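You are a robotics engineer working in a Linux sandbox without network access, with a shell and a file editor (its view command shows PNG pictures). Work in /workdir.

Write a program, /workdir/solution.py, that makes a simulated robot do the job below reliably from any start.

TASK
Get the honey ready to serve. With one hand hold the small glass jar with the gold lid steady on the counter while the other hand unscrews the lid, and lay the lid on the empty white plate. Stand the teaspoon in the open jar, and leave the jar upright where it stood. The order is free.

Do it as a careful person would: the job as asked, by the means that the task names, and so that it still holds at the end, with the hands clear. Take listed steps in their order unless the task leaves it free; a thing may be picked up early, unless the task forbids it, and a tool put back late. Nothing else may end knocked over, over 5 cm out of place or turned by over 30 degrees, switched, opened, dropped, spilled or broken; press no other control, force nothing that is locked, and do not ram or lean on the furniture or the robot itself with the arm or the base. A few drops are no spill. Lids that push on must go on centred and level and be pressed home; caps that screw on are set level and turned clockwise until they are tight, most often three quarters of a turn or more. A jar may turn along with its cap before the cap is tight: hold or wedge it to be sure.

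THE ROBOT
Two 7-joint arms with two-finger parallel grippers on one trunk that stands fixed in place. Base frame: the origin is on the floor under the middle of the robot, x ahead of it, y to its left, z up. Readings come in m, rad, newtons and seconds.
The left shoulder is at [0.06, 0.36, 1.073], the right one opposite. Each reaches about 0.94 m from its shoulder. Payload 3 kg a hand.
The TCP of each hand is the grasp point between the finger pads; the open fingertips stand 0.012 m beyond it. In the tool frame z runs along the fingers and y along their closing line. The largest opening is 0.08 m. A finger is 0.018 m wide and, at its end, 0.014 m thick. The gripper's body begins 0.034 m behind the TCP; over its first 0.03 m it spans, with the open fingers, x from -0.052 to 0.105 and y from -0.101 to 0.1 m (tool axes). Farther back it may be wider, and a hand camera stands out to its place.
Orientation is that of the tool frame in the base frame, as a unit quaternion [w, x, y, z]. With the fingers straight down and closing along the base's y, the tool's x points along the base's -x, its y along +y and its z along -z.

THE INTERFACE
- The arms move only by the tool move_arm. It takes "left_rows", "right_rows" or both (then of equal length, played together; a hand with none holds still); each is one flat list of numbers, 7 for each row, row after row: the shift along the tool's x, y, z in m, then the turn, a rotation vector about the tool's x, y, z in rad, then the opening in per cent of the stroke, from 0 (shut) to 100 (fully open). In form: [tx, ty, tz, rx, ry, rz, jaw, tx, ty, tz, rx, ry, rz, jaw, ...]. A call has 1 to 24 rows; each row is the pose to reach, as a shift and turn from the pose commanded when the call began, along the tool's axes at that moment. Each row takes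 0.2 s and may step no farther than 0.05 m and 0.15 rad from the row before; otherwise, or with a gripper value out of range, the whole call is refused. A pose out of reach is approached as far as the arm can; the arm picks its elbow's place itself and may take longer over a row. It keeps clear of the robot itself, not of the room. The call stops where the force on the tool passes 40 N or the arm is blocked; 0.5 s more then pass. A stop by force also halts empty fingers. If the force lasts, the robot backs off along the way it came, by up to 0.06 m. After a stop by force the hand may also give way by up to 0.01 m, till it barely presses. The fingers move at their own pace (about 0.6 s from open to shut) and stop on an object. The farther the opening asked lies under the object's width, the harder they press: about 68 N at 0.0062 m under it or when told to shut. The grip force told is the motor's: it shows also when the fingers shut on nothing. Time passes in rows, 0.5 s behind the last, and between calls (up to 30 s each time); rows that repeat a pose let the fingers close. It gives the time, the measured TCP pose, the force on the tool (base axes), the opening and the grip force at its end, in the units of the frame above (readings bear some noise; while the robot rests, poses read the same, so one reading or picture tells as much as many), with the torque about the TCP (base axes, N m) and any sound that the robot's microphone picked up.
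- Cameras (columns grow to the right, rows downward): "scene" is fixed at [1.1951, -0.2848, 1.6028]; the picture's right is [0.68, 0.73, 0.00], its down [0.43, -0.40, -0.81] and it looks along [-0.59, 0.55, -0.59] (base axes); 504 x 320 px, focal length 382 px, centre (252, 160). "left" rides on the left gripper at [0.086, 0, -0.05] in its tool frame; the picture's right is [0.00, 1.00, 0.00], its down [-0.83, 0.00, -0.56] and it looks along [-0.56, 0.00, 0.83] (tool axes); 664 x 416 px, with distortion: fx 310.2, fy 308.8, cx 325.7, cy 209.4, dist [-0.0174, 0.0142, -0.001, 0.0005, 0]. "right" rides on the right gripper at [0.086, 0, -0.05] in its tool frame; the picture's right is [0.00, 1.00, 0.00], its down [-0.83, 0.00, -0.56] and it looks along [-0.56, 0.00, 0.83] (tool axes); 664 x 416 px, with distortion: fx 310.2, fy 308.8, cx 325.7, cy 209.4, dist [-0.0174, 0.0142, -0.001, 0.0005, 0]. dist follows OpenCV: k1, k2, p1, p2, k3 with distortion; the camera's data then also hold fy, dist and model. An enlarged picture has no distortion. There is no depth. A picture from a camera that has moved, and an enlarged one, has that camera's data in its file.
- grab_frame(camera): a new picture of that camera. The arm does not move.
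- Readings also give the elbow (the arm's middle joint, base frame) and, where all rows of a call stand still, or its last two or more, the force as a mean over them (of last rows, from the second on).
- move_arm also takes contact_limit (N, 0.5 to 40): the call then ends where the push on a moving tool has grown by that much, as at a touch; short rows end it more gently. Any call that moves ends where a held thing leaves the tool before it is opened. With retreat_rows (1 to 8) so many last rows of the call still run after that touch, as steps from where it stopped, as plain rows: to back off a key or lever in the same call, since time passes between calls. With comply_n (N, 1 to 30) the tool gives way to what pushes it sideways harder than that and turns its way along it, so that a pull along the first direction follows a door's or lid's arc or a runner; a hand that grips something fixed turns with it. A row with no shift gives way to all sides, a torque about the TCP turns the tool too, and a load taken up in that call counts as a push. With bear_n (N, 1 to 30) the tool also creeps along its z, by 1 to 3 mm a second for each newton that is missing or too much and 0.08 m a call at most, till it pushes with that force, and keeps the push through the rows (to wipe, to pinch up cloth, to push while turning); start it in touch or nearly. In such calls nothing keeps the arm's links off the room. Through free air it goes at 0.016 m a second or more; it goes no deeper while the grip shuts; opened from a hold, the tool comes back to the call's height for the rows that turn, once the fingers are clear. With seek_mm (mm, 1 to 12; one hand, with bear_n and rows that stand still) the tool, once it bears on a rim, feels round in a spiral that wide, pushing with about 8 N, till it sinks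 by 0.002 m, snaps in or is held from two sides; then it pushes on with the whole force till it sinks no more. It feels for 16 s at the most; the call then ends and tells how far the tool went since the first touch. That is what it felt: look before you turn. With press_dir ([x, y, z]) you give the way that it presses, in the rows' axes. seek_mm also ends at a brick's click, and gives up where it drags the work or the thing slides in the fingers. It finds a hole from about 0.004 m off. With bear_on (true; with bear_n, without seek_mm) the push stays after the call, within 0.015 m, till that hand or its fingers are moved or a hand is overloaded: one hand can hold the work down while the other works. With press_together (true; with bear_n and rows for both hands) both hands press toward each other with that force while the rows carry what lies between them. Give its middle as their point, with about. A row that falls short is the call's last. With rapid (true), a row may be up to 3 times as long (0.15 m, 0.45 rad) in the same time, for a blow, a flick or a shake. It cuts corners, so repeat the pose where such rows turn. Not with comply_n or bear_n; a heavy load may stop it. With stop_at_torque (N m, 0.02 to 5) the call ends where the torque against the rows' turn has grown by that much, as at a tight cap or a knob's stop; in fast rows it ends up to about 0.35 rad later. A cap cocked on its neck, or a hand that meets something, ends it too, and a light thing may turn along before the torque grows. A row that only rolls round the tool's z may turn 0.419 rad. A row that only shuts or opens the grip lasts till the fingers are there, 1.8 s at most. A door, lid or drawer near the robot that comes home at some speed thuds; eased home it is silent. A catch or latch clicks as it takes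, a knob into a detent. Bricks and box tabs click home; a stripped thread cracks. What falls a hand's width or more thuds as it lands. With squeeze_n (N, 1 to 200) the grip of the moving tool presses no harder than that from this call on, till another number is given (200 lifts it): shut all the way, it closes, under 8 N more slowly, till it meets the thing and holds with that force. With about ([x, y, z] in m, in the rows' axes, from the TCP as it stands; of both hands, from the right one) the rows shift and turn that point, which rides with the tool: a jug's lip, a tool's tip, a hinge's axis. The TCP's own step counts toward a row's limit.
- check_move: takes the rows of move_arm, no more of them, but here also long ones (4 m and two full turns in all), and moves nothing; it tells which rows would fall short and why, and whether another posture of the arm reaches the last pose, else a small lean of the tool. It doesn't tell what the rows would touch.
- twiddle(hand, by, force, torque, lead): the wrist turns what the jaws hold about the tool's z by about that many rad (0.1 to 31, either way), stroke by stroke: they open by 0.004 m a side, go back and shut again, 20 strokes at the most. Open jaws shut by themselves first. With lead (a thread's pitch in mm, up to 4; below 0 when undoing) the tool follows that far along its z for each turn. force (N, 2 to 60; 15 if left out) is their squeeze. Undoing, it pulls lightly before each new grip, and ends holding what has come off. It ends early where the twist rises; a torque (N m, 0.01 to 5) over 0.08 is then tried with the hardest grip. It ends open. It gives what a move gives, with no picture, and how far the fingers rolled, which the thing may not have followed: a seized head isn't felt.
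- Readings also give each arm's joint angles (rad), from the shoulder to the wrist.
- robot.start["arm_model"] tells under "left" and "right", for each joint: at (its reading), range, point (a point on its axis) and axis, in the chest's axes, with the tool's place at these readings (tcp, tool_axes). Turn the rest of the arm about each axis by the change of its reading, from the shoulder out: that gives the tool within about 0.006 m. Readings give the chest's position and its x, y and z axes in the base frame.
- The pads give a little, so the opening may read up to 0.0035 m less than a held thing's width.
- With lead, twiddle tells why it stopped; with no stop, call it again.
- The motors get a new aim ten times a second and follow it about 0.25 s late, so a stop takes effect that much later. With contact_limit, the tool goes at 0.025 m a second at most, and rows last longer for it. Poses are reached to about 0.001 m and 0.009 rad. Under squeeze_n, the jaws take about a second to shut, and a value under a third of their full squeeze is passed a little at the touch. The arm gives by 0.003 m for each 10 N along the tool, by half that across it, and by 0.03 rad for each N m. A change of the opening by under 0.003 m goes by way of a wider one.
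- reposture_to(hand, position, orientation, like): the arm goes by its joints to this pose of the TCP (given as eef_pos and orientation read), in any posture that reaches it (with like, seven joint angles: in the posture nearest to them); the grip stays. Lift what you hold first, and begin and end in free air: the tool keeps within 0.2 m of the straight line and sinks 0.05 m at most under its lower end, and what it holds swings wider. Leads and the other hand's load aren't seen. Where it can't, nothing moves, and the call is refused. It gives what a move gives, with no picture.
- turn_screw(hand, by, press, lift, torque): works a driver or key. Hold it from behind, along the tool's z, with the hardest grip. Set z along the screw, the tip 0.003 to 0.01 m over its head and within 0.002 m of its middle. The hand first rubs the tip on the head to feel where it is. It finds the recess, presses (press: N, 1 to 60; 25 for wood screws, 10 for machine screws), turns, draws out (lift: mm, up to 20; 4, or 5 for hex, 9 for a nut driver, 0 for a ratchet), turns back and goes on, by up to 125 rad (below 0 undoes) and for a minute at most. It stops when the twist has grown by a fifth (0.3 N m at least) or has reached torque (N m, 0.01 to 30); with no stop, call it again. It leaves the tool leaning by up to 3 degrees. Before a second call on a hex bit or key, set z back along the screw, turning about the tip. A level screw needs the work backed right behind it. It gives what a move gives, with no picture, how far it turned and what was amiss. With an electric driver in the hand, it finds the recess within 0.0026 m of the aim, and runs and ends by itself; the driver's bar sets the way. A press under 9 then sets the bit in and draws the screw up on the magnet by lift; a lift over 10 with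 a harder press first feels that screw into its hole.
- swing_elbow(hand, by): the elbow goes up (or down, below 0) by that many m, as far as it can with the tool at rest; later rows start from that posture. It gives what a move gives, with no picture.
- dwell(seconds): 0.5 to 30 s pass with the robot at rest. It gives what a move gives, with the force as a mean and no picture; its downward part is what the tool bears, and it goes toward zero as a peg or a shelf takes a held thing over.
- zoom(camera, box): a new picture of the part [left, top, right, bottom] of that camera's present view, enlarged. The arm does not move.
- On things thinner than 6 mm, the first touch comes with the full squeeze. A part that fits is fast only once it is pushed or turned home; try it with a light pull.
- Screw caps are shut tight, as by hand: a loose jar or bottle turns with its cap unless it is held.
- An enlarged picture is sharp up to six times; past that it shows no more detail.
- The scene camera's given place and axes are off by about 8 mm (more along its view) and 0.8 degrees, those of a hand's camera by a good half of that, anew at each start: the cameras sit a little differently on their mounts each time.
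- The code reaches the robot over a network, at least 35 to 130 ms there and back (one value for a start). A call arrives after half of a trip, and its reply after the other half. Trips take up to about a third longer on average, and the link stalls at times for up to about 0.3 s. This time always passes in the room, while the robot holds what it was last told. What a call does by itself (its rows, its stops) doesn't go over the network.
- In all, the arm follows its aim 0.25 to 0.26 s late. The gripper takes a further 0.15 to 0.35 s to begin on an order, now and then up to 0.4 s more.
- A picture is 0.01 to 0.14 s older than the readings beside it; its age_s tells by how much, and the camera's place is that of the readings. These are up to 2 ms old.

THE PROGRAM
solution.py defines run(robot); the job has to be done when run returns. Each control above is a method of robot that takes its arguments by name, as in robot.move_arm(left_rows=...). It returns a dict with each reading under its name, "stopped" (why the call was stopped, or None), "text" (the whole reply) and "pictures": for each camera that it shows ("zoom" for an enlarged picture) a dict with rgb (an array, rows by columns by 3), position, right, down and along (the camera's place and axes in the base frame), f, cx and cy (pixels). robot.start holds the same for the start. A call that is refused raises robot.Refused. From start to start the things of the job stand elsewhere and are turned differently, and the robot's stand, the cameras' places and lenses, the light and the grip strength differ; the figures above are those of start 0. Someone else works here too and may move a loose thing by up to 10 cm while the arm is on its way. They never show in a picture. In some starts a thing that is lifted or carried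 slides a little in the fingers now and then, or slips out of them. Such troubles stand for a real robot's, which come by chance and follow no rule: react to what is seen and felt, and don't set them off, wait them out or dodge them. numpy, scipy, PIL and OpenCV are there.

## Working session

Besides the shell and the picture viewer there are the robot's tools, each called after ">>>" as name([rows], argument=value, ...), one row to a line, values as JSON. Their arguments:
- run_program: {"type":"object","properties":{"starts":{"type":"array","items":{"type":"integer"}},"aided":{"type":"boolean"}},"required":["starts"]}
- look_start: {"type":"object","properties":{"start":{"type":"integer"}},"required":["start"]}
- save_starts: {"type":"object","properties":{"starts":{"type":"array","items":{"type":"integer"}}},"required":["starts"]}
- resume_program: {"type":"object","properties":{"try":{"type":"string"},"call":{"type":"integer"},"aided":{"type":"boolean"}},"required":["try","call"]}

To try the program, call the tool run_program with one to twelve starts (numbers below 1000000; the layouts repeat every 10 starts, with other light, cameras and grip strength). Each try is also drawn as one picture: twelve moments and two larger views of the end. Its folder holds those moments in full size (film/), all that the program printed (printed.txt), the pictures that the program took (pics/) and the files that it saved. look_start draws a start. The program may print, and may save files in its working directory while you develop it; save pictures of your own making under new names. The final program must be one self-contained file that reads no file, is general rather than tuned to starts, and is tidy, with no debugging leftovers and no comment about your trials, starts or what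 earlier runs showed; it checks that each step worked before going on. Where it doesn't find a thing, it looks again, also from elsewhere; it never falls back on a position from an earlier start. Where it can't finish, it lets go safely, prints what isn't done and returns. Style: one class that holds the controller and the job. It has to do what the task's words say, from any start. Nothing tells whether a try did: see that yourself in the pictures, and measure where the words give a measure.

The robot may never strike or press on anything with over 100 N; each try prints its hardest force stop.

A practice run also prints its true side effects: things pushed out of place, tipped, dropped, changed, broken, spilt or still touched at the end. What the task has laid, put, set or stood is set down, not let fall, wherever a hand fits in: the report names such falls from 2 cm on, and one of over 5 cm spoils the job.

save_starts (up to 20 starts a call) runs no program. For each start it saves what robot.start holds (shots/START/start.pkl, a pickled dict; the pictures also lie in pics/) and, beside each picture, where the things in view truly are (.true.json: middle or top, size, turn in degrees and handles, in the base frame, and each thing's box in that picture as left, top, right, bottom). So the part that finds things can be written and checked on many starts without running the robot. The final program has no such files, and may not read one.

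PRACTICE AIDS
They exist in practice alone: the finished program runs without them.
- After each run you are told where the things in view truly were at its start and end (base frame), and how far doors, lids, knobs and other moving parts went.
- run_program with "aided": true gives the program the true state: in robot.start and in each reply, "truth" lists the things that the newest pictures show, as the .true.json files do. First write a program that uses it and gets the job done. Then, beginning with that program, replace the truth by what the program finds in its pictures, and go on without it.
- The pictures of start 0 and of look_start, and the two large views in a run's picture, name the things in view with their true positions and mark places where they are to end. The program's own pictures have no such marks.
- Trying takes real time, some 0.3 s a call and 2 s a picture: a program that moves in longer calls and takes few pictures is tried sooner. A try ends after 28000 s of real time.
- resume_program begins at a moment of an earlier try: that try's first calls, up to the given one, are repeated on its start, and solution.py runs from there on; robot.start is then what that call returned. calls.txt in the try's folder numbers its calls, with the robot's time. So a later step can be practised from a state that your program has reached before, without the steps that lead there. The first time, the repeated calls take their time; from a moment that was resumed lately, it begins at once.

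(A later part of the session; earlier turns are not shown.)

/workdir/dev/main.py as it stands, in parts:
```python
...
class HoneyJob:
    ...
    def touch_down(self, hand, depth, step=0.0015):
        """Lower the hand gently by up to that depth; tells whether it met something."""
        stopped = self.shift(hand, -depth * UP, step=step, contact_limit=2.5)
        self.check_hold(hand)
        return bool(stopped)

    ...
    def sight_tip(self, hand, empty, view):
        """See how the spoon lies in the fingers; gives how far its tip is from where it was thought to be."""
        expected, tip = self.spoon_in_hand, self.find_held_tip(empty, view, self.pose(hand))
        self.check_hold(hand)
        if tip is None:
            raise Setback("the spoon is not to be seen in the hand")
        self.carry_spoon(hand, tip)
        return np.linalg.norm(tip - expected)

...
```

```bash
cd /workdir; for s in 52 62; do echo "--- $s"; grep "== put_away\|== pick_spoon\|== carry\|== open\|== lay\|== push\|== stand\|held_tip\|TRUTH side\|SETBACK [sp]\|'contact_limit': \(8\|12\)" runs/049_start$s/log.txt | sed 's/ T \[[^]]*\]//; s/clr \[[^]]*\]//; s/move_arm left//; s/contact_limit/cl/; s/expected/exp/' | cut -c1-130; done
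```

```text
--- 52
[0 0s]    TRUTH side plate [1.112 0.196 0.935] 111.0 0
[38 44s] == carry_jar [] 
[55 102s] == carry_jar [] 
[74 164s] == pick_spoon ['left', (44, True, 0)] 
[97 211s]     held_tip exp (40.5, 0.1142) found (43.4, 0.114) true centre (37.0, 0.0475) y -0.0002 score 0.68
[99 216s]  {'cl': 8} p [0.9787 0.2365 0.9963] F [-1.7, 0.5, 4.4] w 0.0072  
[99 216s]    TRUTH side plate [1.094 0.184 0.935] 83.0 0
[113 229s]     held_tip exp (43.4, 0.114) found (46.1, 0.1138) true centre (36.7, 0.0474) y 0.0014 score 0.76
[115 234s]  {'cl': 8} p [0.9446 0.1324 1.005 ] F [-1.1, 0.9, 2.5] w 0.0072  
[115 234s]    TRUTH side plate [1.078 0.201 0.937] 111.0 2
[116 237s]    TRUTH side plate [1.078 0.201 0.935] 111.0 0
[128 247s]     held_tip exp (46.1, 0.1138) found (44.9, 0.1139) true centre (37.4, 0.0466) y 0.0012 score 0.74
[130 253s]  {'cl': 8} p [0.9758 0.2344 0.9964] F [-1.1, -0.7, 3.7] w 0.0069  
[130 253s]    TRUTH side plate [1.065 0.194 0.935] 92.0 0
[144 267s]     held_tip exp (44.9, 0.1139) found (45.7, 0.1138) true centre (37.1, 0.0469) y 0.0016 score 0.80
[146 273s]  {'cl': 8} p [0.9295 0.1217 1.0055] F [0.4, 1.7, 2.7] w 0.0069  
[146 273s]    TRUTH side plate [1.049 0.209 0.935] 119.0 0
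[160 287s]     held_tip exp (45.7, 0.1138) found (49.3, 0.1135) true centre (39.9, 0.0458) y 0.0011 score 0.77
[162 294s]  {'cl': 8} p [0.9606 0.2396 0.995 ] F [-1.0, -1.0, 1.9] w 0.0073  
[162 294s]    TRUTH side plate [1.036 0.203 0.935] 100.0 0
[176 308s]     held_tip exp (49.3, 0.1135) found (48.9, 0.1135) true centre (39.7, 0.0456) y 0.0012 score 0.75
[178 313s]  {'cl': 8} p [0.8955 0.124  1.0041] F [0.0, 0.1, 4.2] w 0.0072  
[178 313s]    TRUTH side plate [1.021 0.218 0.938] 127.0 3
[179 315s]    TRUTH side plate [1.021 0.219 0.935] 127.0 0
[190 324s]     held_tip exp (48.9, 0.1135) found (49.5, 0.1135) true centre (40.5, 0.0449) y 0.0012 score 0.75
[192 331s]  {'cl': 8} p [0.9395 0.2518 1.0053] F [-1.7, -0.6, 3.9] w 0.0072  
[192 331s]    TRUTH side plate [0.997 0.214 0.935] 95.0 0
[196 335s] == put_away [] 
[210 364s] == pick_spoon ['left', (44, True, 0)] 
[236 411s]     held_tip exp (40.5, 0.1142) found (46.3, 0.1138) true centre (36.3, 0.0446) y 0.0007 score 0.77
[238 416s]  {'cl': 8} p [0.8606 0.1405 1.0057] F [0.0, 1.0, 4.4] w 0.0071  
[238 416s]    TRUTH side plate [0.975 0.23  0.936] 129.0 2
[239 419s]    TRUTH side plate [0.975 0.231 0.935] 130.0 0
[250 427s]     held_tip exp (46.3, 0.1138) found (46.0, 0.1138) true centre (36.7, 0.0442) y 0.0003 score 0.79
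[252 433s]  {'cl': 8} p [0.8667 0.265  1.0048] F [0.3, -2.0, 3.0] w 0.0074  
[252 433s]    TRUTH side plate [0.972 0.228 0.935] 125.0 0
[264 444s]     held_tip exp (46.0, 0.1138) found (44.8, 0.1139) true centre (35.3, 0.0439) y 0.0002 score 0.80
[266 449s]  {'cl': 8} p [0.8479 0.2733 1.0066] F [-0.9, -1.2, 4.7] w 0.0071  
[266 449s]    TRUTH side plate [0.957 0.218 0.935] 102.0 0
[270 452s] == put_away [] 
[284 482s] == open_jar [] 
[328 574s] == lay_lid [] 
[353 617s] == push_plate_back [] 
[360 631s]  {'cl': 12} p [0.924  0.2237 0.9508] F [-2.0, 0.3, 4.2] w 0.0304  
[360 631s]    TRUTH side plate [1.032 0.205 0.935] 101.0 0
[361 634s]  {'cl': 12} p [0.9678 0.2177 0.9505] F [-1.6, 0.3, 4.4] w 0.0304  
[361 634s]    TRUTH side plate [1.076 0.199 0.935] 101.0 0
[371 646s] == pick_spoon ['left', (25, True, 0)] 
[382 672s] == stand_spoon [] 
[393 686s]     held_tip exp (59.7, 0.1149) found (62.0, 0.1147) true centre (55.0, 0.0467) y -0.0004 score 0.82
[409 714s] == carry_jar [] 
--- 62
[0 0s]    TRUTH side plate [1.112 0.196 0.935] 111.0 0
[38 44s] == carry_jar [] 
[61 116s] == pick_spoon ['left', (44, True, 0)] 
[83 152s]     held_tip exp (40.5, 0.1142) found (30.0, 0.1148) true centre (23.2, 0.0467) y -0.0007 score 0.63
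[85 158s]  {'cl': 8} p [0.9767 0.2526 0.9966] F [-0.7, -1.1, 2.7] w 0.0066  
[85 158s]    TRUTH side plate [1.101 0.187 0.935] 93.0 0
[98 170s]     held_tip exp (30.0, 0.1148) found (30.4, 0.1148) true centre (22.5, 0.0469) y 0.0016 score 0.73
[100 176s]  {'cl': 8} p [0.9591 0.128  1.006 ] F [0.8, 1.7, 1.8] w 0.0066  
[100 176s]    TRUTH side plate [1.088 0.201 0.935] 117.0 0
[114 190s]     held_tip exp (30.4, 0.1148) found (33.6, 0.1146) true centre (26.3, 0.0461) y 0.0012 score 0.75
[116 196s]  {'cl': 8} p [0.979  0.2503 0.9973] F [-1.3, -0.5, 2.9] w 0.0071  
[116 196s]    TRUTH side plate [1.067 0.191 0.935] 87.0 0
[130 209s]     held_tip exp (33.6, 0.1146) found (36.8, 0.1144) true centre (25.0, 0.044) y 0.0 score 0.72
[132 216s]  {'cl': 8} p [0.956  0.1255 1.0034] F [0.4, 0.9, 1.5] w 0.0066  
[132 216s]    TRUTH side plate [1.048 0.204 0.935] 115.0 0
[146 230s]     held_tip exp (36.8, 0.1144) found (35.9, 0.1145) true centre (25.7, 0.0438) y 0.0005 score 0.57
[148 237s]  {'cl': 8} p [0.9667 0.2367 1.004 ] F [0.2, -0.5, -0.6] w 0.0069  
[162 250s]     held_tip exp (35.9, 0.1145) found (37.0, 0.1144) true centre (21.1, 0.036) y -0.0001 score 0.51
[164 257s]  {'cl': 8} p [0.9627 0.2374 1.0028] F [0.4, -0.6, 0.5] w 0.0064  
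[168 261s] == put_away [] 
[182 289s] == pick_spoon ['left', (44, True, 0)] 
[193 318s] SETBACK pick_spoon the spoon has slipped out of the left hand
[200 327s] == pick_spoon ['left', (44, True, 0)] 
[220 364s]     held_tip exp (40.5, 0.1142) found (43.4, 0.114) true centre (35.2, 0.0429) y 0.0001 score 0.69
[222 368s]  {'cl': 8} p [0.9088 0.2315 0.9999] F [0.5, -0.3, -0.4] w 0.0  ['stopped in row 8 (left hand): the held thing left the 
[222 368s] SETBACK swing_plate the spoon has slipped out of the left hand
[235 384s] == carry_jar [] 
```

```bash
cd /workdir; for s in 52 62; do awk '/== carry_jar/{f=1} f{print; n++} n>26{exit}' runs/049_start$s/log.txt | grep -v "reposture\|find_lid\|TRUTH lid\|==" | cut -c1-170 | head -12; done; grep -n "== fetch_spoon\|find_spoon\|TRUTH teas" runs/049_start62/log.txt | tail -8
```

```text
[45 85s] move_arm left {} p [0.8246 0.2125 0.995 ] F [-0.2, -0.1, 0.0] T [0.02, 0.0, 0.02] w 0.0802 clr [0.044 0.025] 
[48 91s] move_arm left {'contact_limit': 3} p [0.8447 0.1372 0.9844] F [0.5, 0.7, 0.4] T [0.0, -0.03, 0.05] w 0.0802 clr [0.034 0.001] ['stopped in row 17 (left hand): th
[48 91s] SETBACK take_jar the left hand was stopped: stopped in row 17 (left hand): the force on the tool changed by as much as was asked; the commanded pose now lies on 
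[48 91s] SETBACK carry_jar the left hand was stopped: stopped in row 17 (left hand): the force on the tool changed by as much as was asked; the commanded pose now lies on
[48 91s] SETBACK fetch_spoon the left hand was stopped: stopped in row 17 (left hand): the force on the tool changed by as much as was asked; the commanded pose now lies 
[49 93s] move_arm left {} p [0.8246 0.2092 0.9945] F [0.9, -0.1, 0.6] T [0.02, 0.01, 0.02] w 0.0802 clr [0.044 0.024] 
[50 95s] move_arm left {} p [0.8255 0.2086 1.0853] F [-0.2, -0.1, 0.2] T [0.04, 0.01, 0.01] w 0.0802 clr [0.092 0.072] 
[45 86s] move_arm left {} p [0.8048 0.2046 0.9965] F [-0.2, 1.0, -0.8] T [-0.01, 0.02, 0.01] w 0.0799 clr [0.045 0.026] 
[48 91s] move_arm left {'contact_limit': 3} p [0.8408 0.1395 0.9836] F [0.6, 0.0, 0.0] T [-0.02, 0.01, -0.02] w 0.0799 clr [ 0.033 -0.   ] 
[49 93s] move_arm left {'squeeze_n': 60} p [0.8409 0.1396 0.9838] F [0.3, -0.2, 0.1] T [-0.01, 0.02, 0.0] w 0.0675 clr [ 0.033 -0.012] 
[50 95s] move_arm left {} p [0.8421 0.1398 1.0038] F [0.3, -0.1, -2.0] T [0.04, 0.0, 0.01] w 0.0675 clr [ 0.053 -0.012] 
[50 95s]    TRUTH honey jar [0.844 0.137 0.993] -74.0 0
[51 100s] move_arm left {'contact_limit': 4} p [0.7981 0.0435 1.0057] F [0.7, 0.4, 0.4] T [-0.01, -0.04, -0.03] w 0.0609 clr [ 0.042 -0.025] ['stopped in row 13 (left han
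[51 100s]    TRUTH honey jar [0.799 0.043 0.974] -78.0 2
[51 100s] SETBACK carry_jar the left hand was stopped: stopped in row 13 (left hand): the force on the tool changed by as much as was asked; the commanded pose now lies o
[51 100s] SETBACK fetch_spoon the left hand was stopped: stopped in row 13 (left hand): the force on the tool changed by as much as was asked; the commanded pose now lies
[52 101s] move_arm left {'contact_limit': 2.5} p [0.7983 0.0436 1.0058] F [-0.1, 0.2, 0.8] T [-0.02, 0.0, 0.03] w 0.0607 clr [ 0.042 -0.025] ['stopped in row 3 (left hand
[53 103s] move_arm left {'squeeze_n': 200} p [0.798  0.0427 1.0056] F [-0.2, 1.6, 0.0] T [0.0, -0.02, 0.01] w 0.0789 clr [ 0.042 -0.025] 
[54 105s] move_arm left {} p [0.7611 0.1076 1.0152] F [0.5, 0.2, -0.5] T [0.01, 0.03, 0.0] w 0.0789 clr [ 0.064 -0.002] 
258:[217 363s]    TRUTH teaspoon [0.94  0.242 0.995] 29.0 86
262:[221 366s]    TRUTH teaspoon [0.942 0.239 0.997] 26.0 88
264:[222 368s]    TRUTH teaspoon [0.974 0.231 0.943] 33.0 159
278:[235 384s]     find_spoon 1 -> [ 0.9729  0.2301 36.    ] score 3.28 err mm [-1.1 -0.9]
279:[235 384s] == fetch_spoon [] 
282:[235 384s] == fetch_spoon [] 
285:[235 384s] == fetch_spoon [] 
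288:[235 384s] == fetch_spoon [] 
```

```bash
cd /workdir; ls; wc -l src/*.py; cat solution.py; cat src/00_head.py src/10_kin.py
```

```text
dev
old
pics
runs
shots
solution.py
src
start0
   82 src/00_head.py
  172 src/10_kin.py
  129 src/20_motion.py
  146 src/30_camera.py
  251 src/35_find.py
  146 src/40_track.py
  101 src/50_handle.py
  203 src/60_jar.py
  145 src/70_spoon.py
   95 src/80_plate.py
   85 src/90_job.py
 1555 total
import sys; sys.path.insert(0,'/workdir/dev')
from harness import run
"""Open the honey jar, lay its lid on the plate and stand the teaspoon in the jar."""
import itertools
from types import SimpleNamespace

import cv2
import numpy as np
from scipy.optimize import least_squares
from scipy.spatial.transform import Rotation

HANDS = ("left", "right")
CAMERAS = HANDS + ("scene",)
SIDE = {"left": 1, "right": -1}
OTHER = {"left": "right", "right": "left"}
UP = np.array([0.0, 0.0, 1.0])

# The part of the room that is mapped (least x and y, size in x and y) and a first guess of its height.
AREA_CORNER, AREA_SIZE = np.array([0.25, -0.75]), np.array([1.1, 1.6])
AREA_MIDDLE = AREA_CORNER + AREA_SIZE / 2
USUAL_COUNTER, FARTHEST = 0.9, 1.1
MAP_CELL, CLUTTER_HEIGHT = 0.01, 0.12

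# Sizes of the things, in m.
JAR_RADIUS, JAR_HEIGHT, JAR_FLOOR, MOUTH_RADIUS = 0.035, 0.096, 0.004, 0.027
LID_RADIUS, LID_HEIGHT, LID_TOP, THREAD_PITCH = 0.030, 0.014, 0.099, 0.004
PLATE_RADIUS, PLATE_HEIGHT, PLATE_WELL, PLATE_FOOT = 0.099, 0.020, 0.006, 0.047
SPOON_LENGTH, SPOON_HEIGHT, BOWL_LENGTH, BOWL_WIDTH = 0.140, 0.014, 0.043, 0.029
BULK = {"jar": (JAR_RADIUS, LID_TOP), "plate": (PLATE_RADIUS, PLATE_HEIGHT), "lid": (LID_RADIUS, PLATE_HEIGHT),
        "spoon": (0.015, SPOON_HEIGHT)}

# The gripper as balls in the tool frame: x, y, z, radius.
HAND_BALLS = np.array(
    [(0, y, z, 0.025) for y in (-0.078, -0.04, 0, 0.04, 0.078) for z in (-0.06, -0.085)]
    + [(-0.034, 0, -0.055, 0.019), (0.093, 0, -0.067, 0.021), (0.05, 0, -0.09, 0.02),
       (0, -0.058, -0.122, 0.032), (0, 0.09, -0.1, 0.015)])
OPENING = 0.08
FINGER_TIP, FINGER_HALF_WIDTH, FINGER_THICKNESS = 0.012, 0.009, 0.014
CAMERA_AT, CAMERA_DIP = np.array([0.086, 0.0, -0.05]), 34.0

# Poses of the left hand that show the counter, mirrored for the right: x, y, azimuth, pitch, camera up.
TOUR = ((0.62, 0.36, -70, 90, False), (0.55, 0.27, 80, 56, True), (0.78, 0.14, 10, 56, True),
        (0.52, 0.07, 10, 56, True))
# The jar is held from the side, under its shoulder; the lid slantwise, so that the hands clear each other.
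HOLD_PITCH, HOLD_HEIGHT, LID_PITCH, WIDEST_SWING = 8, 0.06, 55, 35
# Where both hands can work best.
WORK_SPOT = np.array([0.58, 0.0])
# Ways to take the spoon's handle: the hand's lean from upright, and whether its camera is over the bowl.
SPOON_GRIPS = ((25, True), (40, True), (10, True), (25, False), (10, False))
LEVER_GRIP, WIDEST_SWEEP, SPOON_PIVOT = (44, True), 80, np.array([0.0, 0.0, 0.006])
# The fingers come along the handle if they can, else askew, and at last from the bowl's side.
SKEWS = ((0,), (30, -30), (55, -55), (180,), (150, -150, 125, -125))
GRIP_WIDTHS = {"jar": (0.064, 0.073), "lid": (0.054, 0.063), "spoon": (0.003, 0.012)}
SQUEEZE, BACK_OFF, HOVER, CARRY_LIFT = 60, 0.075, 0.16, 0.02
MOST_STEPS, MOST_FAILURES_IN_A_ROW = 70, 4


class Setback(Exception):
    """A step did not work out; it may be tried again after a new look."""


class HoneyJob:
    """Controller, perception and job of the two-armed robot."""

    def __init__(self, robot):
        self.robot = robot
        self.state = dict(robot.start)
        self.rng = np.random.default_rng(0)
        self.chains = {hand: self.read_chain(hand) for hand in HANDS}
        self.jaw = {hand: OPENING for hand in HANDS}
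        self.load = {hand: np.zeros((0, 4)) for hand in HANDS}
        self.mounts = {camera: np.zeros(6) for camera in CAMERAS}
        self.counter = USUAL_COUNTER
        self.bare = np.zeros(self.window(None, 0, MAP_CELL).shape[:2], bool)
        self.room = np.zeros(self.bare.shape)
        self.front = AREA_CORNER[0]
        # Where each thing is (the spoon with its azimuth), its bulk, and which things want a new look near where.
        self.at, self.things, self.unsure = {}, {}, {}
        self.false_spoons = []
        self.held, self.grip_width = dict.fromkeys(HANDS), dict.fromkeys(HANDS)
        self.spoon_in_hand, self.tries_with_spoon = None, 0
        self.homes = {}
        self.lid_turned = self.plate_turned = 0
        self.surveyed = self.jar_open = self.lid_set_down = self.spoon_stands = self.inspected = False

    # ------------------------------------------------------------ geometry

    @staticmethod
    def heading(azimuth):
        """Level unit vector at that many degrees from the base's x."""
        return np.array([np.cos(np.radians(azimuth)), np.sin(np.radians(azimuth)), 0.0])

    @staticmethod
    def turn(axis, degrees):
        return Rotation.from_rotvec(np.radians(degrees) * np.asarray(axis, float)).as_matrix()

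    @classmethod
    def aim(cls, azimuth, pitch, camera_up=True):
        """Tool axes with the fingers along azimuth, pitched down, and closing level."""
        ahead, pitch = cls.heading(azimuth), np.radians(pitch)
        z = np.cos(pitch) * ahead - np.sin(pitch) * UP
        x = (np.sin(pitch) * ahead + np.cos(pitch) * UP) * (1 if camera_up else -1)
        return np.column_stack([x, np.cross(z, x), z])

    def spot(self, xy, height=0.0):
        """The point that high over the counter."""
        return np.array([xy[0], xy[1], self.counter + height])

    # ---------------------------------------------------------- kinematics

    def read_chain(self, hand):
        model = self.robot.start["arm_model"][hand]
        chest = np.array(self.robot.start["chest position"])
        chest_axes = np.array(self.robot.start["chest axes"])
        axes = np.array(model["axis"]) @ chest_axes
        axes /= np.linalg.norm(axes, axis=1, keepdims=True)
        low, high = np.array(model["range"]).T
        tool = Rotation.from_matrix((np.array(model["tool_axes"]) @ chest_axes).T).as_matrix()
        return {"at": np.array(model["at"]), "low": low, "high": high, "axes": axes, "tool": tool,
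                "points": chest + np.array(model["point"]) @ chest_axes,
                "tcp": chest + np.array(model["tcp"]) @ chest_axes,
                "skew": np.cross(np.eye(3)[None], axes[:, None, :])}

    def forward(self, hand, joints):
        """TCP places, tool axes, joint points and joint axes for rows of joint angles."""
        chain = self.chains[hand]
        change = np.atleast_2d(joints) - chain["at"]
        count = len(change)
        spin, shift = np.broadcast_to(np.eye(3), (count, 3, 3)), np.zeros((count, 3))
        points, axes = np.empty((count, 7, 3)), np.empty((count, 7, 3))
        for j, (point, axis, skew) in enumerate(zip(chain["points"], chain["axes"], chain["skew"])):
            points[:, j], axes[:, j] = spin @ point + shift, spin @ axis
            angle = change[:, j, None, None]
            spin = spin @ (np.eye(3) + np.sin(angle) * skew + (1 - np.cos(angle)) * (skew @ skew))
            shift = points[:, j] - spin @ point
        return spin @ chain["tcp"] + shift, spin @ chain["tool"], points, axes

    def inverse(self, hand, place, tool, joints, steps):
        """Joint angles near the given ones for these poses, and which of them arrive."""
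        chain = self.chains[hand]
        for step in range(steps + 1):
            tcp, now, points, axes = self.forward(hand, joints)
            twist = Rotation.from_matrix(tool @ now.transpose(0, 2, 1)).as_rotvec()
            error = np.hstack([place - tcp, 0.25 * twist])
            if step == steps:
                return joints, np.linalg.norm(error, axis=1) < 0.0015
            jacobian = np.concatenate([np.cross(axes, tcp[:, None] - points), 0.25 * axes], axis=2)
            normal = jacobian.transpose(0, 2, 1) @ jacobian + 2e-4 * np.eye(6)
            change = (jacobian @ np.linalg.solve(normal, error[..., None]))[..., 0]
            change *= np.minimum(1, 0.4 / (np.abs(change).max(axis=1, keepdims=True) + 1e-9))
            joints = np.clip(joints + change, chain["low"] + 0.03, chain["high"] - 0.03)

    def balls(self, hand, joints, jaw=None):
        """Balls round the arm, and round the hand with its load: (centres, radii) of each."""
        tcp, tool, points, axes = self.forward(hand, joints)
        shoulder, elbow, wrist = points[:, 1], points[:, 3], points[:, 5]
        hinge, inward, fingers = axes[:, 3], -SIDE[hand] * axes[:, 5], tool[:, :, 2]
        back = axes[:, 4] * np.sign(np.sum(axes[:, 4] * (elbow - wrist), axis=1))[:, None]
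        arm = [((shoulder + elbow) / 2, 0.07), (elbow + 0.06 * hinge, 0.06), (elbow - 0.06 * hinge, 0.06),
               (wrist + 0.28 * back, 0.06), (wrist + 0.21 * back + 0.02 * inward, 0.06),
               (wrist + 0.14 * back + 0.07 * inward, 0.042), (wrist + 0.07 * back + 0.085 * inward, 0.042),
               (wrist + 0.08 * inward, 0.054), (wrist + 0.03 * inward, 0.056), (wrist - 0.008 * inward, 0.052),
               (tcp - 0.25 * fingers, 0.047), (tcp - 0.2 * fingers, 0.046), (tcp - 0.145 * fingers, 0.046)]
        half = (self.jaw[hand] if jaw is None else jaw) / 2
        local = np.vstack([HAND_BALLS, self.load[hand]]
                          + [[(0, side * (half + 0.007), 0, 0.011), (0, side * (half + 0.012), -0.022, 0.012)]
                             for side in (-1, 1)])
        return ((np.stack([centre for centre, _ in arm], axis=1), np.array([radius for _, radius in arm])),
                (tcp[:, None] + local[:, :3] @ tool.transpose(0, 2, 1), local[:, 3]))

    def whole_arm(self, hand, joints=None, with_hand=True):
        """Centres and radii of all balls of an arm in one posture."""
        parts = self.balls(hand, self.joints(hand) if joints is None else joints)[:1 + with_hand]
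        return np.vstack([centres[0] for centres, _ in parts]), np.concatenate([radii for _, radii in parts])

    @staticmethod
    def gap_to_posts(centres, radii, posts):
        """Least gap of each set of balls to upright cylinders (x, y, radius, top)."""
        if len(posts) == 0:
            return np.ones(len(centres))
        posts = np.array(posts)
        out = np.linalg.norm(centres[:, :, None, :2] - posts[:, :2], axis=3) - posts[:, 2]
        over = centres[:, :, None, 2] - posts[:, 3]
        return (np.hypot(np.maximum(out, 0), np.maximum(over, 0)) - radii[:, None]).min(axis=(1, 2))

    def room_at(self, points):
        """Level distance of points from the nearest part of the counter that is not known to be free."""
        cells = np.clip(np.rint((points[..., :2] - AREA_CORNER) / MAP_CELL), 0, np.array(self.room.shape[::-1]) - 1)
        return self.room[cells[..., 1].astype(int), cells[..., 0].astype(int)]

    def clearance(self, hand, joints, touching=(), jaw=None, other=None):
        """Least gaps of the arm's links and of the hand to everything that is known.

        The hand may touch what `touching` names. `other` is the other arm's
        posture if not its present one, or False if it will be out of the way.
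        """
        gaps = []
        for (centres, radii), skip in zip(self.balls(hand, joints, jaw), ((), touching)):
            posts = [post for name, thing in self.things.items() if name not in skip for post in thing]
            gap = self.gap_to_posts(centres, radii, posts)
            over_clutter = np.maximum(centres[..., 2] - self.counter - CLUTTER_HEIGHT, 0)
            gap = np.minimum(gap, (np.hypot(self.room_at(centres), over_clutter) - radii).min(axis=1))
            if "counter" not in skip:
                gap = np.minimum(gap, (centres[..., 2] - radii).min(axis=1) - self.counter)
            if other is not False:
                far, far_radii = self.whole_arm(OTHER[hand], other, "hand" not in skip)
                square = (centres ** 2).sum(axis=2)[..., None] + (far ** 2).sum(axis=1) - 2 * centres @ far.T
                gap = np.minimum(gap, (np.sqrt(np.abs(square)) - radii[:, None] - far_radii).min(axis=(1, 2)))
            gaps.append(gap)
        return gaps

    def comfort(self, hand, joints, **setting):
        """1 for a posture with room all round, below 0 for one that must not be taken."""
        chain = self.chains[hand]
        arm_gap, hand_gap = self.clearance(hand, joints, **setting)
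        to_limit = np.minimum(joints - chain["low"], chain["high"] - joints).min(axis=1)
        return np.minimum.reduce([(arm_gap - 0.015) / 0.03, (hand_gap - 0.003) / 0.015, (to_limit - 0.08) / 0.2,
                                  (joints[:, 3] - 0.55) / 0.35, np.ones(len(joints))])

    def rate(self, hand, paths, start=None, seeds=14, **setting):
        """Follow each path (equally many poses) with the arm, from its best posture or from `start`.

        Gives each path's score (below 0 if it can't be followed) and its joint angles at every pose.
        """
        chain = self.chains[hand]
        places = np.array([[place for place, _ in path] for path in paths])
        tools = np.array([[tool for _, tool in path] for path in paths])
        if start is None:
            spread = self.rng.uniform(-1, 1, (seeds, 7)) * [0.9, 0.4, 1.1, 0.5, 2.6, 0.9, 2.6]
            start = np.vstack([self.joints(hand), np.array([0.3, 0.2, 0, 1.8, 0, 1.2, -0.7]) + spread])
        start = np.clip(np.atleast_2d(start), chain["low"], chain["high"])
        which, joints = np.repeat(np.arange(len(paths)), len(start)), np.tile(start, (len(paths), 1))
        least, trail = np.ones(len(which)), np.zeros((len(which), 0, 7))
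        for k in range(places.shape[1]):
            if len(which):
                after, arrived = self.inverse(hand, places[which, k], tools[which, k], joints, 12 if k else 36)
                least = np.minimum(least, self.comfort(hand, after, **setting))
                keep = arrived & (least > 0) & ((k == 0) | (np.abs(after - joints).max(axis=1) < 1.0))
                trail = np.concatenate([trail, after[:, None]], axis=1)[keep]
                which, joints, least = which[keep], after[keep], least[keep]
        scores, postures = np.full(len(paths), -1.0), np.zeros((len(paths), places.shape[1], 7))
        if len(which):
            elbow_high = self.forward(hand, trail[:, 0])[2][:, 3, 2] - chain["points"][1, 2]
            effort = np.abs(trail[:, 0] - self.joints(hand)).sum(axis=1) * (0.08 if self.held[hand] else 0.02)
            liking = least + 0.5 * elbow_high - 0.1 * trail[:, 0, 2] ** 2 - effort
            for n in np.argsort(liking):
                scores[which[n]], postures[which[n]] = 2 + least[n] - effort[n], trail[n]
        return scores, postures

    def choose(self, hand, paths, merit=0.0, **setting):
        """Index and joint angles of the best path, or None."""
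        scores, postures = self.rate(hand, paths, **setting)
        if scores.max() <= 0:
            return None
        best = int(np.argmax(np.where(scores > 0, scores + merit, -np.inf)))
        return best, postures[best]
```

```bash
cd /workdir; cat src/20_motion.py src/30_camera.py
```

```text
    # -------------------------------------------------------------- motion

    def call(self, control, **arguments):
        reply = getattr(self.robot, control)(**arguments)
        self.state.update(reply)
        return reply

    def joints(self, hand):
        return np.array(self.state[hand + "_joint angles"])

    def pose(self, hand):
        w, x, y, z = self.state[hand + "_orientation"]
        return np.array(self.state[hand + "_eef_pos"]), Rotation.from_quat([x, y, z, w]).as_matrix()

    def width(self, hand):
        return self.state[hand + "_gripper_width"]

    @staticmethod
    def between(first, last, step=0.04, turn=0.12):
        """Evenly spaced poses after the first up to the last."""
        twist = Rotation.from_matrix(first[1].T @ last[1]).as_rotvec()
        count = int(max(1, np.ceil(np.linalg.norm(last[0] - first[0]) / step), np.ceil(np.linalg.norm(twist) / turn)))
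        return [(first[0] + part * (last[0] - first[0]), first[1] @ Rotation.from_rotvec(part * twist).as_matrix())
                for part in np.arange(1, count + 1) / count]

    def along(self, corners, step):
        """Closely spaced poses through several corners, after the first."""
        return [pose for first, last in zip(corners, corners[1:]) for pose in self.between(first, last, step)]

    def play(self, hand, poses, **options):
        """Run through closely spaced poses; gives why the robot stopped early, or None."""
        place, tool = self.pose(hand)
        for first in range(0, len(poses), 24):
            batch = poses[first:first + 24]
            rows = [float(value) for to, axes in batch
                    for value in (*(tool.T @ (to - place)), *Rotation.from_matrix(tool.T @ axes).as_rotvec(),
                                  100 * self.jaw[hand] / OPENING)]
            stopped = self.call("move_arm", **{hand + "_rows": rows}, **options)["stopped"]
            if stopped:
                return stopped
            place, tool = batch[-1]
        return None

    def move(self, hand, place, tool=None, step=0.03, turn=0.12, **options):
        """Straight line to a pose; gives why the robot stopped early, or None."""
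        now = self.pose(hand)
        poses = self.between(now, (place, now[1] if tool is None else tool), step, turn)
        return self.play(hand, poses + poses[-1:], **options)

    def shift(self, hand, by, **options):
        return self.move(hand, self.pose(hand)[0] + by, **options)

    def set_jaw(self, hand, opening, squeeze=200):
        """Open or shut the fingers in place; gives the width they end at."""
        self.jaw[hand] = opening
        self.play(hand, [self.pose(hand)] * 4, squeeze_n=squeeze)
        return self.width(hand)

    def edge_risk(self, points):
        """0 where a thing that falls stays on the counter, rising to 1 over the counter's edge."""
        return np.maximum(1 - (points[..., 0] - self.front) / (0.06 + 0.8 * (points[..., 2] - self.counter)), 0)

    def route(self, hand, goal, boldness):
        """Postures that lead to the goal with room to spare, a load low and over the counter; or None."""
        chain, start = self.chains[hand], self.joints(hand)
        vias = start + self.rng.uniform(0.1, 0.9, (160, 2, 1)).cumsum(axis=1) / 1.5 * (goal - start)
        vias += self.rng.normal(0, boldness, (160, 1, 7)) * self.rng.uniform(0.2, 1, (160, 1, 1))
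        vias[:, :, 1] -= self.rng.uniform(0, 0.6, (160, 1))
        vias[0] = [start + (goal - start) / 3, goal - (goal - start) / 3]
        vias = np.clip(vias, chain["low"] + 0.06, chain["high"] - 0.06)
        corners = np.concatenate([np.tile(start, (160, 1, 1)), vias, np.tile(goal, (160, 1, 1))], axis=1)
        legs = np.diff(corners, axis=1)
        samples = corners[:, :-1, None] + np.linspace(0.1, 1, 10)[:, None] * legs[:, :, None]
        from_ends = [np.abs(samples - end).max(axis=3).reshape(160, -1) for end in (start, goal)]
        at_ends = np.minimum(*self.clearance(hand, np.array([start, goal])))
        wanted = np.minimum.reduce([gap - 0.004 + 0.04 * far for gap, far in zip(at_ends, from_ends)]).clip(None, 0.05)
        lengths = np.linalg.norm(legs * [1.5, 1.5, 1.2, 1.2, 0.8, 0.8, 0.4], axis=2).sum(axis=1)
        if self.held[hand]:
            places, tools, _, _ = self.forward(hand, samples.reshape(-1, 7))
            loads = (places + tools @ self.load[hand][-1, :3]).reshape(160, -1, 3)
            lengths += 20 * loads[..., 2].mean(axis=1) + 15 * self.edge_risk(loads).mean(axis=1)
        for group in np.split(np.argsort(lengths), [1, 20, 60]):
            gaps = np.minimum(*self.clearance(hand, samples[group].reshape(-1, 7))).reshape(len(group), -1)
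            for n in group[(gaps >= wanted[group]).all(axis=1)]:
                return corners[n, [0, 3]] if n == 0 else corners[n]
        return None

    def travel(self, hand, goal):
        """Go through free air to a posture, by the joints."""
        stride = 0.7
        for boldness in (0.2, 0.4, 0.4, 0.7, 0.7, 1.0):
            corners = self.route(hand, goal, boldness)
            if corners is None:
                continue
            try:
                for first, last in zip(corners, corners[1:]):
                    count = int(np.ceil(np.abs((last - first) * [1, 1, 1, 1, 0.7, 0.7, 0.4]).max() / stride + 1e-6))
                    for joints in np.linspace(first, last, count + 1)[1:]:
                        self.reposture(hand, joints)
                return
            except self.robot.Refused:
                stride *= 0.6
        raise Setback(f"no free way for the {hand} arm")

    def reposture(self, hand, joints):
        place, tool, _, _ = self.forward(hand, joints)
        x, y, z, w = Rotation.from_matrix(tool[0]).as_quat().tolist()
        reply = self.call("reposture_to", hand=hand, position=place[0].tolist(), orientation=[w, x, y, z],
                          like=joints.tolist())
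        self.check_hold(hand)
        if reply["stopped"]:
            raise Setback(f"the {hand} arm was stopped on its way: {reply['stopped']}")

    def go_to_best(self, hand, poses, merit=0.0):
        """Travel to the best of several poses in free air; gives its index."""
        choice = self.choose(hand, [[pose] for pose in poses], merit)
        if choice is None:
            raise Setback(f"the {hand} arm reaches none of the wanted poses")
        self.travel(hand, choice[1][0])
        return choice[0]

    def park(self, hand):
        """Take an arm up and out of the other's way."""
        if self.held[hand] == "jar":
            self.let_go(hand)
        place = self.spot((0.42, 0.42 * SIDE[hand]), 0.34)
        if np.linalg.norm(self.pose(hand)[0] - place) > 0.02:
            self.go_to_best(hand, [(place, self.aim(0, 90, camera_up=False))])

    # ------------------------------------------------------------- cameras

    def read_picture(self, camera, picture):
        """A view: the picture, its camera's data and the balls of the robot that may hide things."""
        fingers = [self.pose(hand)[0] + self.pose(hand)[1] @ (0, side * (self.width(hand) / 2 + out), back)
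                   for hand in HANDS for side in (-1, 1)
                   for out, back in ((0.006, 0.004), (0.008, -0.01), (0.014, -0.024), (0.018, -0.038))]
        centres, radii = zip(*(self.whole_arm(hand) for hand in HANDS), (fingers, np.full(len(fingers), 0.0135)))
        view = SimpleNamespace(
            camera=camera, rgb=np.ascontiguousarray(picture["rgb"]), position=np.array(picture["position"]),
            axes=np.column_stack([picture["right"], picture["down"], picture["along"]]),
            focal=np.array([picture["f"], picture.get("fy") or picture["f"]]),
            centre=np.array([picture["cx"], picture["cy"]]) - 0.5,
            lens=np.array(picture["dist"] if picture.get("dist") is not None else np.zeros(5), float))
        view.size = np.array(view.rgb.shape[1::-1])
        view.reach = self.sight_range(view, np.vstack(centres), np.concatenate(radii))
        return view

    def sight_range(self, view, centres, radii):
        """How far each pixel sees before one of these balls is in the way."""
        coarse = view.size // 4
        pixels = (np.dstack(np.meshgrid(*map(np.arange, coarse))).reshape(-1, 2) + 0.5) * view.size / coarse
        eye, rays = self.rays(view, pixels)
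        apart = np.linalg.norm(centres - eye, axis=1) > radii + 0.025
        away, radii = centres[apart] - eye, radii[apart]
        ranges = np.linalg.norm(away, axis=1)
        reach = np.where(rays @ away.T > np.sqrt(ranges ** 2 - radii ** 2), ranges, 9.0).min(axis=1)
        reach = cv2.erode(reach.reshape(coarse[::-1]).astype(np.float32), np.ones((3, 3)))
        return cv2.resize(reach, view.size.tolist(), interpolation=cv2.INTER_NEAREST)

    def look(self, camera):
        self.call("dwell", seconds=0.5)
        return self.read_picture(camera, self.call("grab_frame", camera=camera)["pictures"][camera])

    def look_closer(self, view, point, size):
        """An enlarged picture, about that many m high, round a point in a view just taken."""
        half = size / 2 * view.focal[0] / np.linalg.norm(point - view.position) * view.size / view.size[1]
        half = np.minimum(half, view.size / 2)
        middle = np.clip(self.project(view, point), half, view.size - half)
        reply = self.call("zoom", camera=view.camera, box=[*(middle - half).tolist(), *(middle + half).tolist()])
        return self.read_picture(view.camera, reply["pictures"]["zoom"])

    def look_from_afar(self, place, size=0.34):
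        return self.look_closer(self.look("scene"), self.spot(place), size)

    def eye(self, view):
        """Place and axes of a view's camera, corrected for how it sits on its mount."""
        mount = self.mounts[view.camera]
        return view.position + view.axes @ mount[:3], view.axes @ Rotation.from_rotvec(mount[3:]).as_matrix()

    def project(self, view, points):
        """Pixels of points in the base frame; those behind the camera land outside the picture."""
        eye, axes = self.eye(view)
        local = (np.asarray(points) - eye) @ axes
        x, y = np.moveaxis(np.clip(local[..., :2] / np.maximum(local[..., 2:], 1e-6), -1.6, 1.6), -1, 0)
        k1, k2, p1, p2, k3 = view.lens
        square = x * x + y * y
        radial = 1 + square * (k1 + square * (k2 + square * k3))
        bent = np.stack([x * radial + 2 * p1 * x * y + p2 * (square + 2 * x * x),
                         y * radial + 2 * p2 * x * y + p1 * (square + 2 * y * y)], axis=-1)
        return np.where(square[..., None] < 2.4, bent * view.focal + view.centre, -1e4)

    def rays(self, view, pixels):
        """The camera's place and unit vectors from it through the pixels."""
        eye, axes = self.eye(view)
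        flat = (np.asarray(pixels, float) - view.centre) / view.focal
        flat = cv2.undistortPoints(flat.reshape(-1, 1, 2), np.eye(3), view.lens)[:, 0]
        rays = np.column_stack([flat, np.ones(len(flat))]) @ axes.T
        return eye, rays / np.linalg.norm(rays, axis=1, keepdims=True)

    def on_level(self, view, pixels, height=0.0):
        """Where the pixels' rays meet the level that high over the counter."""
        eye, rays = self.rays(view, pixels)
        return eye + rays * ((self.counter + height - eye[2]) / np.minimum(rays[:, 2], -1e-3))[:, None]

    def grid(self, corner, size, cell, height=0.0):
        """Points of a level grid; rows run along y and columns along x."""
        x, y = np.meshgrid(*(start + np.arange(round(extent / cell)) * cell for start, extent in zip(corner, size)))
        return np.dstack([x, y, np.full_like(x, self.counter + height)])

    def sample(self, view, image, points):
        """An image of this view at a grid of points, and which of them are in sight."""
        pixels = self.project(view, points).astype(np.float32)
        ranges = np.linalg.norm(points - view.position, axis=-1)
        return (cv2.remap(image, pixels, None, cv2.INTER_LINEAR, borderMode=cv2.BORDER_REPLICATE),
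                cv2.remap(view.reach, pixels, None, cv2.INTER_NEAREST) > ranges)

    def coarseness(self, view, points):
        """About how much of the counter one pixel covers at these points, in m."""
        away = points - self.eye(view)[0]
        depth = np.maximum(away @ view.axes[:, 2], 1e-3)
        return depth / view.focal[0] * np.sqrt(depth / np.abs(away[..., 2]))

    def landmarks(self, view):
        """Pixels and descriptors of the specks on the counter, described as seen from above."""
        cell = 0.0015
        points = self.grid(AREA_CORNER, AREA_SIZE, cell)
        gray, seen = self.sample(view, cv2.cvtColor(view.rgb, cv2.COLOR_RGB2GRAY), points)
        seen = cv2.erode((seen & (self.coarseness(view, points) < 0.004)).astype(np.uint8), np.ones((9, 9)))
        sift = cv2.SIFT_create(2500, contrastThreshold=0.02)
        specks = {speck.pt: cv2.KeyPoint(*speck.pt, speck.size, 0) for speck in sift.detect(gray, seen)}
        specks, descriptors = sift.compute(gray, list(specks.values()))
        if len(specks) < 2:
            return np.zeros((0, 2)), np.zeros((0, 128), np.float32)
        places = AREA_CORNER + (np.array([speck.pt for speck in specks]) - 0.25) * cell
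        return self.project(view, np.column_stack([places, np.full(len(places), self.counter)])), descriptors

    def pair_up(self, views):
        """For each two views, the pixels in both of specks that they share."""
        pairs = []
        marks = [(view, *self.landmarks(view)) for view in views]
        for (first, pixels, looks), (second, others, other_looks) in itertools.combinations(marks, 2):
            if min(len(pixels), len(others)) < 12:
                continue
            found = np.array([(best.queryIdx, best.trainIdx) for best, rival
                              in cv2.BFMatcher().knnMatch(looks, other_looks, k=2)
                              if best.distance < 0.75 * rival.distance]).reshape(-1, 2)
            if len(found) >= 12:
                here, there = pixels[found[:, 0]], others[found[:, 1]]
                _, agree = cv2.estimateAffine2D(self.on_level(first, here)[:, :2] * 1000,
                                                self.on_level(second, there)[:, :2] * 1000, ransacReprojThreshold=3)
                agree = np.flatnonzero(agree)
                if len(agree) >= 12:
                    agree = self.rng.permutation(agree)[:80]
                    pairs.append((first, here[agree], second, there[agree]))
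        return pairs

    def calibrate(self, views):
        """Fit the counter's height and the cameras' mounts so that the views agree on the counter."""
        pairs = self.pair_up(views)
        if not pairs:
            raise Setback("the views have nothing in common")

        def misfit(values):
            self.counter = values[0]
            self.mounts = dict(zip(CAMERAS, values[1:].reshape(-1, 6)))
            errors = [values[1:] / np.tile([0.005] * 3 + [0.01] * 3, len(CAMERAS))]
            for first, here, second, there in pairs:
                one, two = self.on_level(first, here), self.on_level(second, there)
                blur = np.hypot(self.coarseness(first, one), self.coarseness(second, two))
                errors.append(((one - two)[:, :2] / blur[:, None]).ravel())
            return np.concatenate(errors)

        start = np.concatenate([[self.counter]] + [self.mounts[camera] for camera in CAMERAS])
        return misfit(least_squares(misfit, start, loss="soft_l1", x_scale=0.01).x)
```

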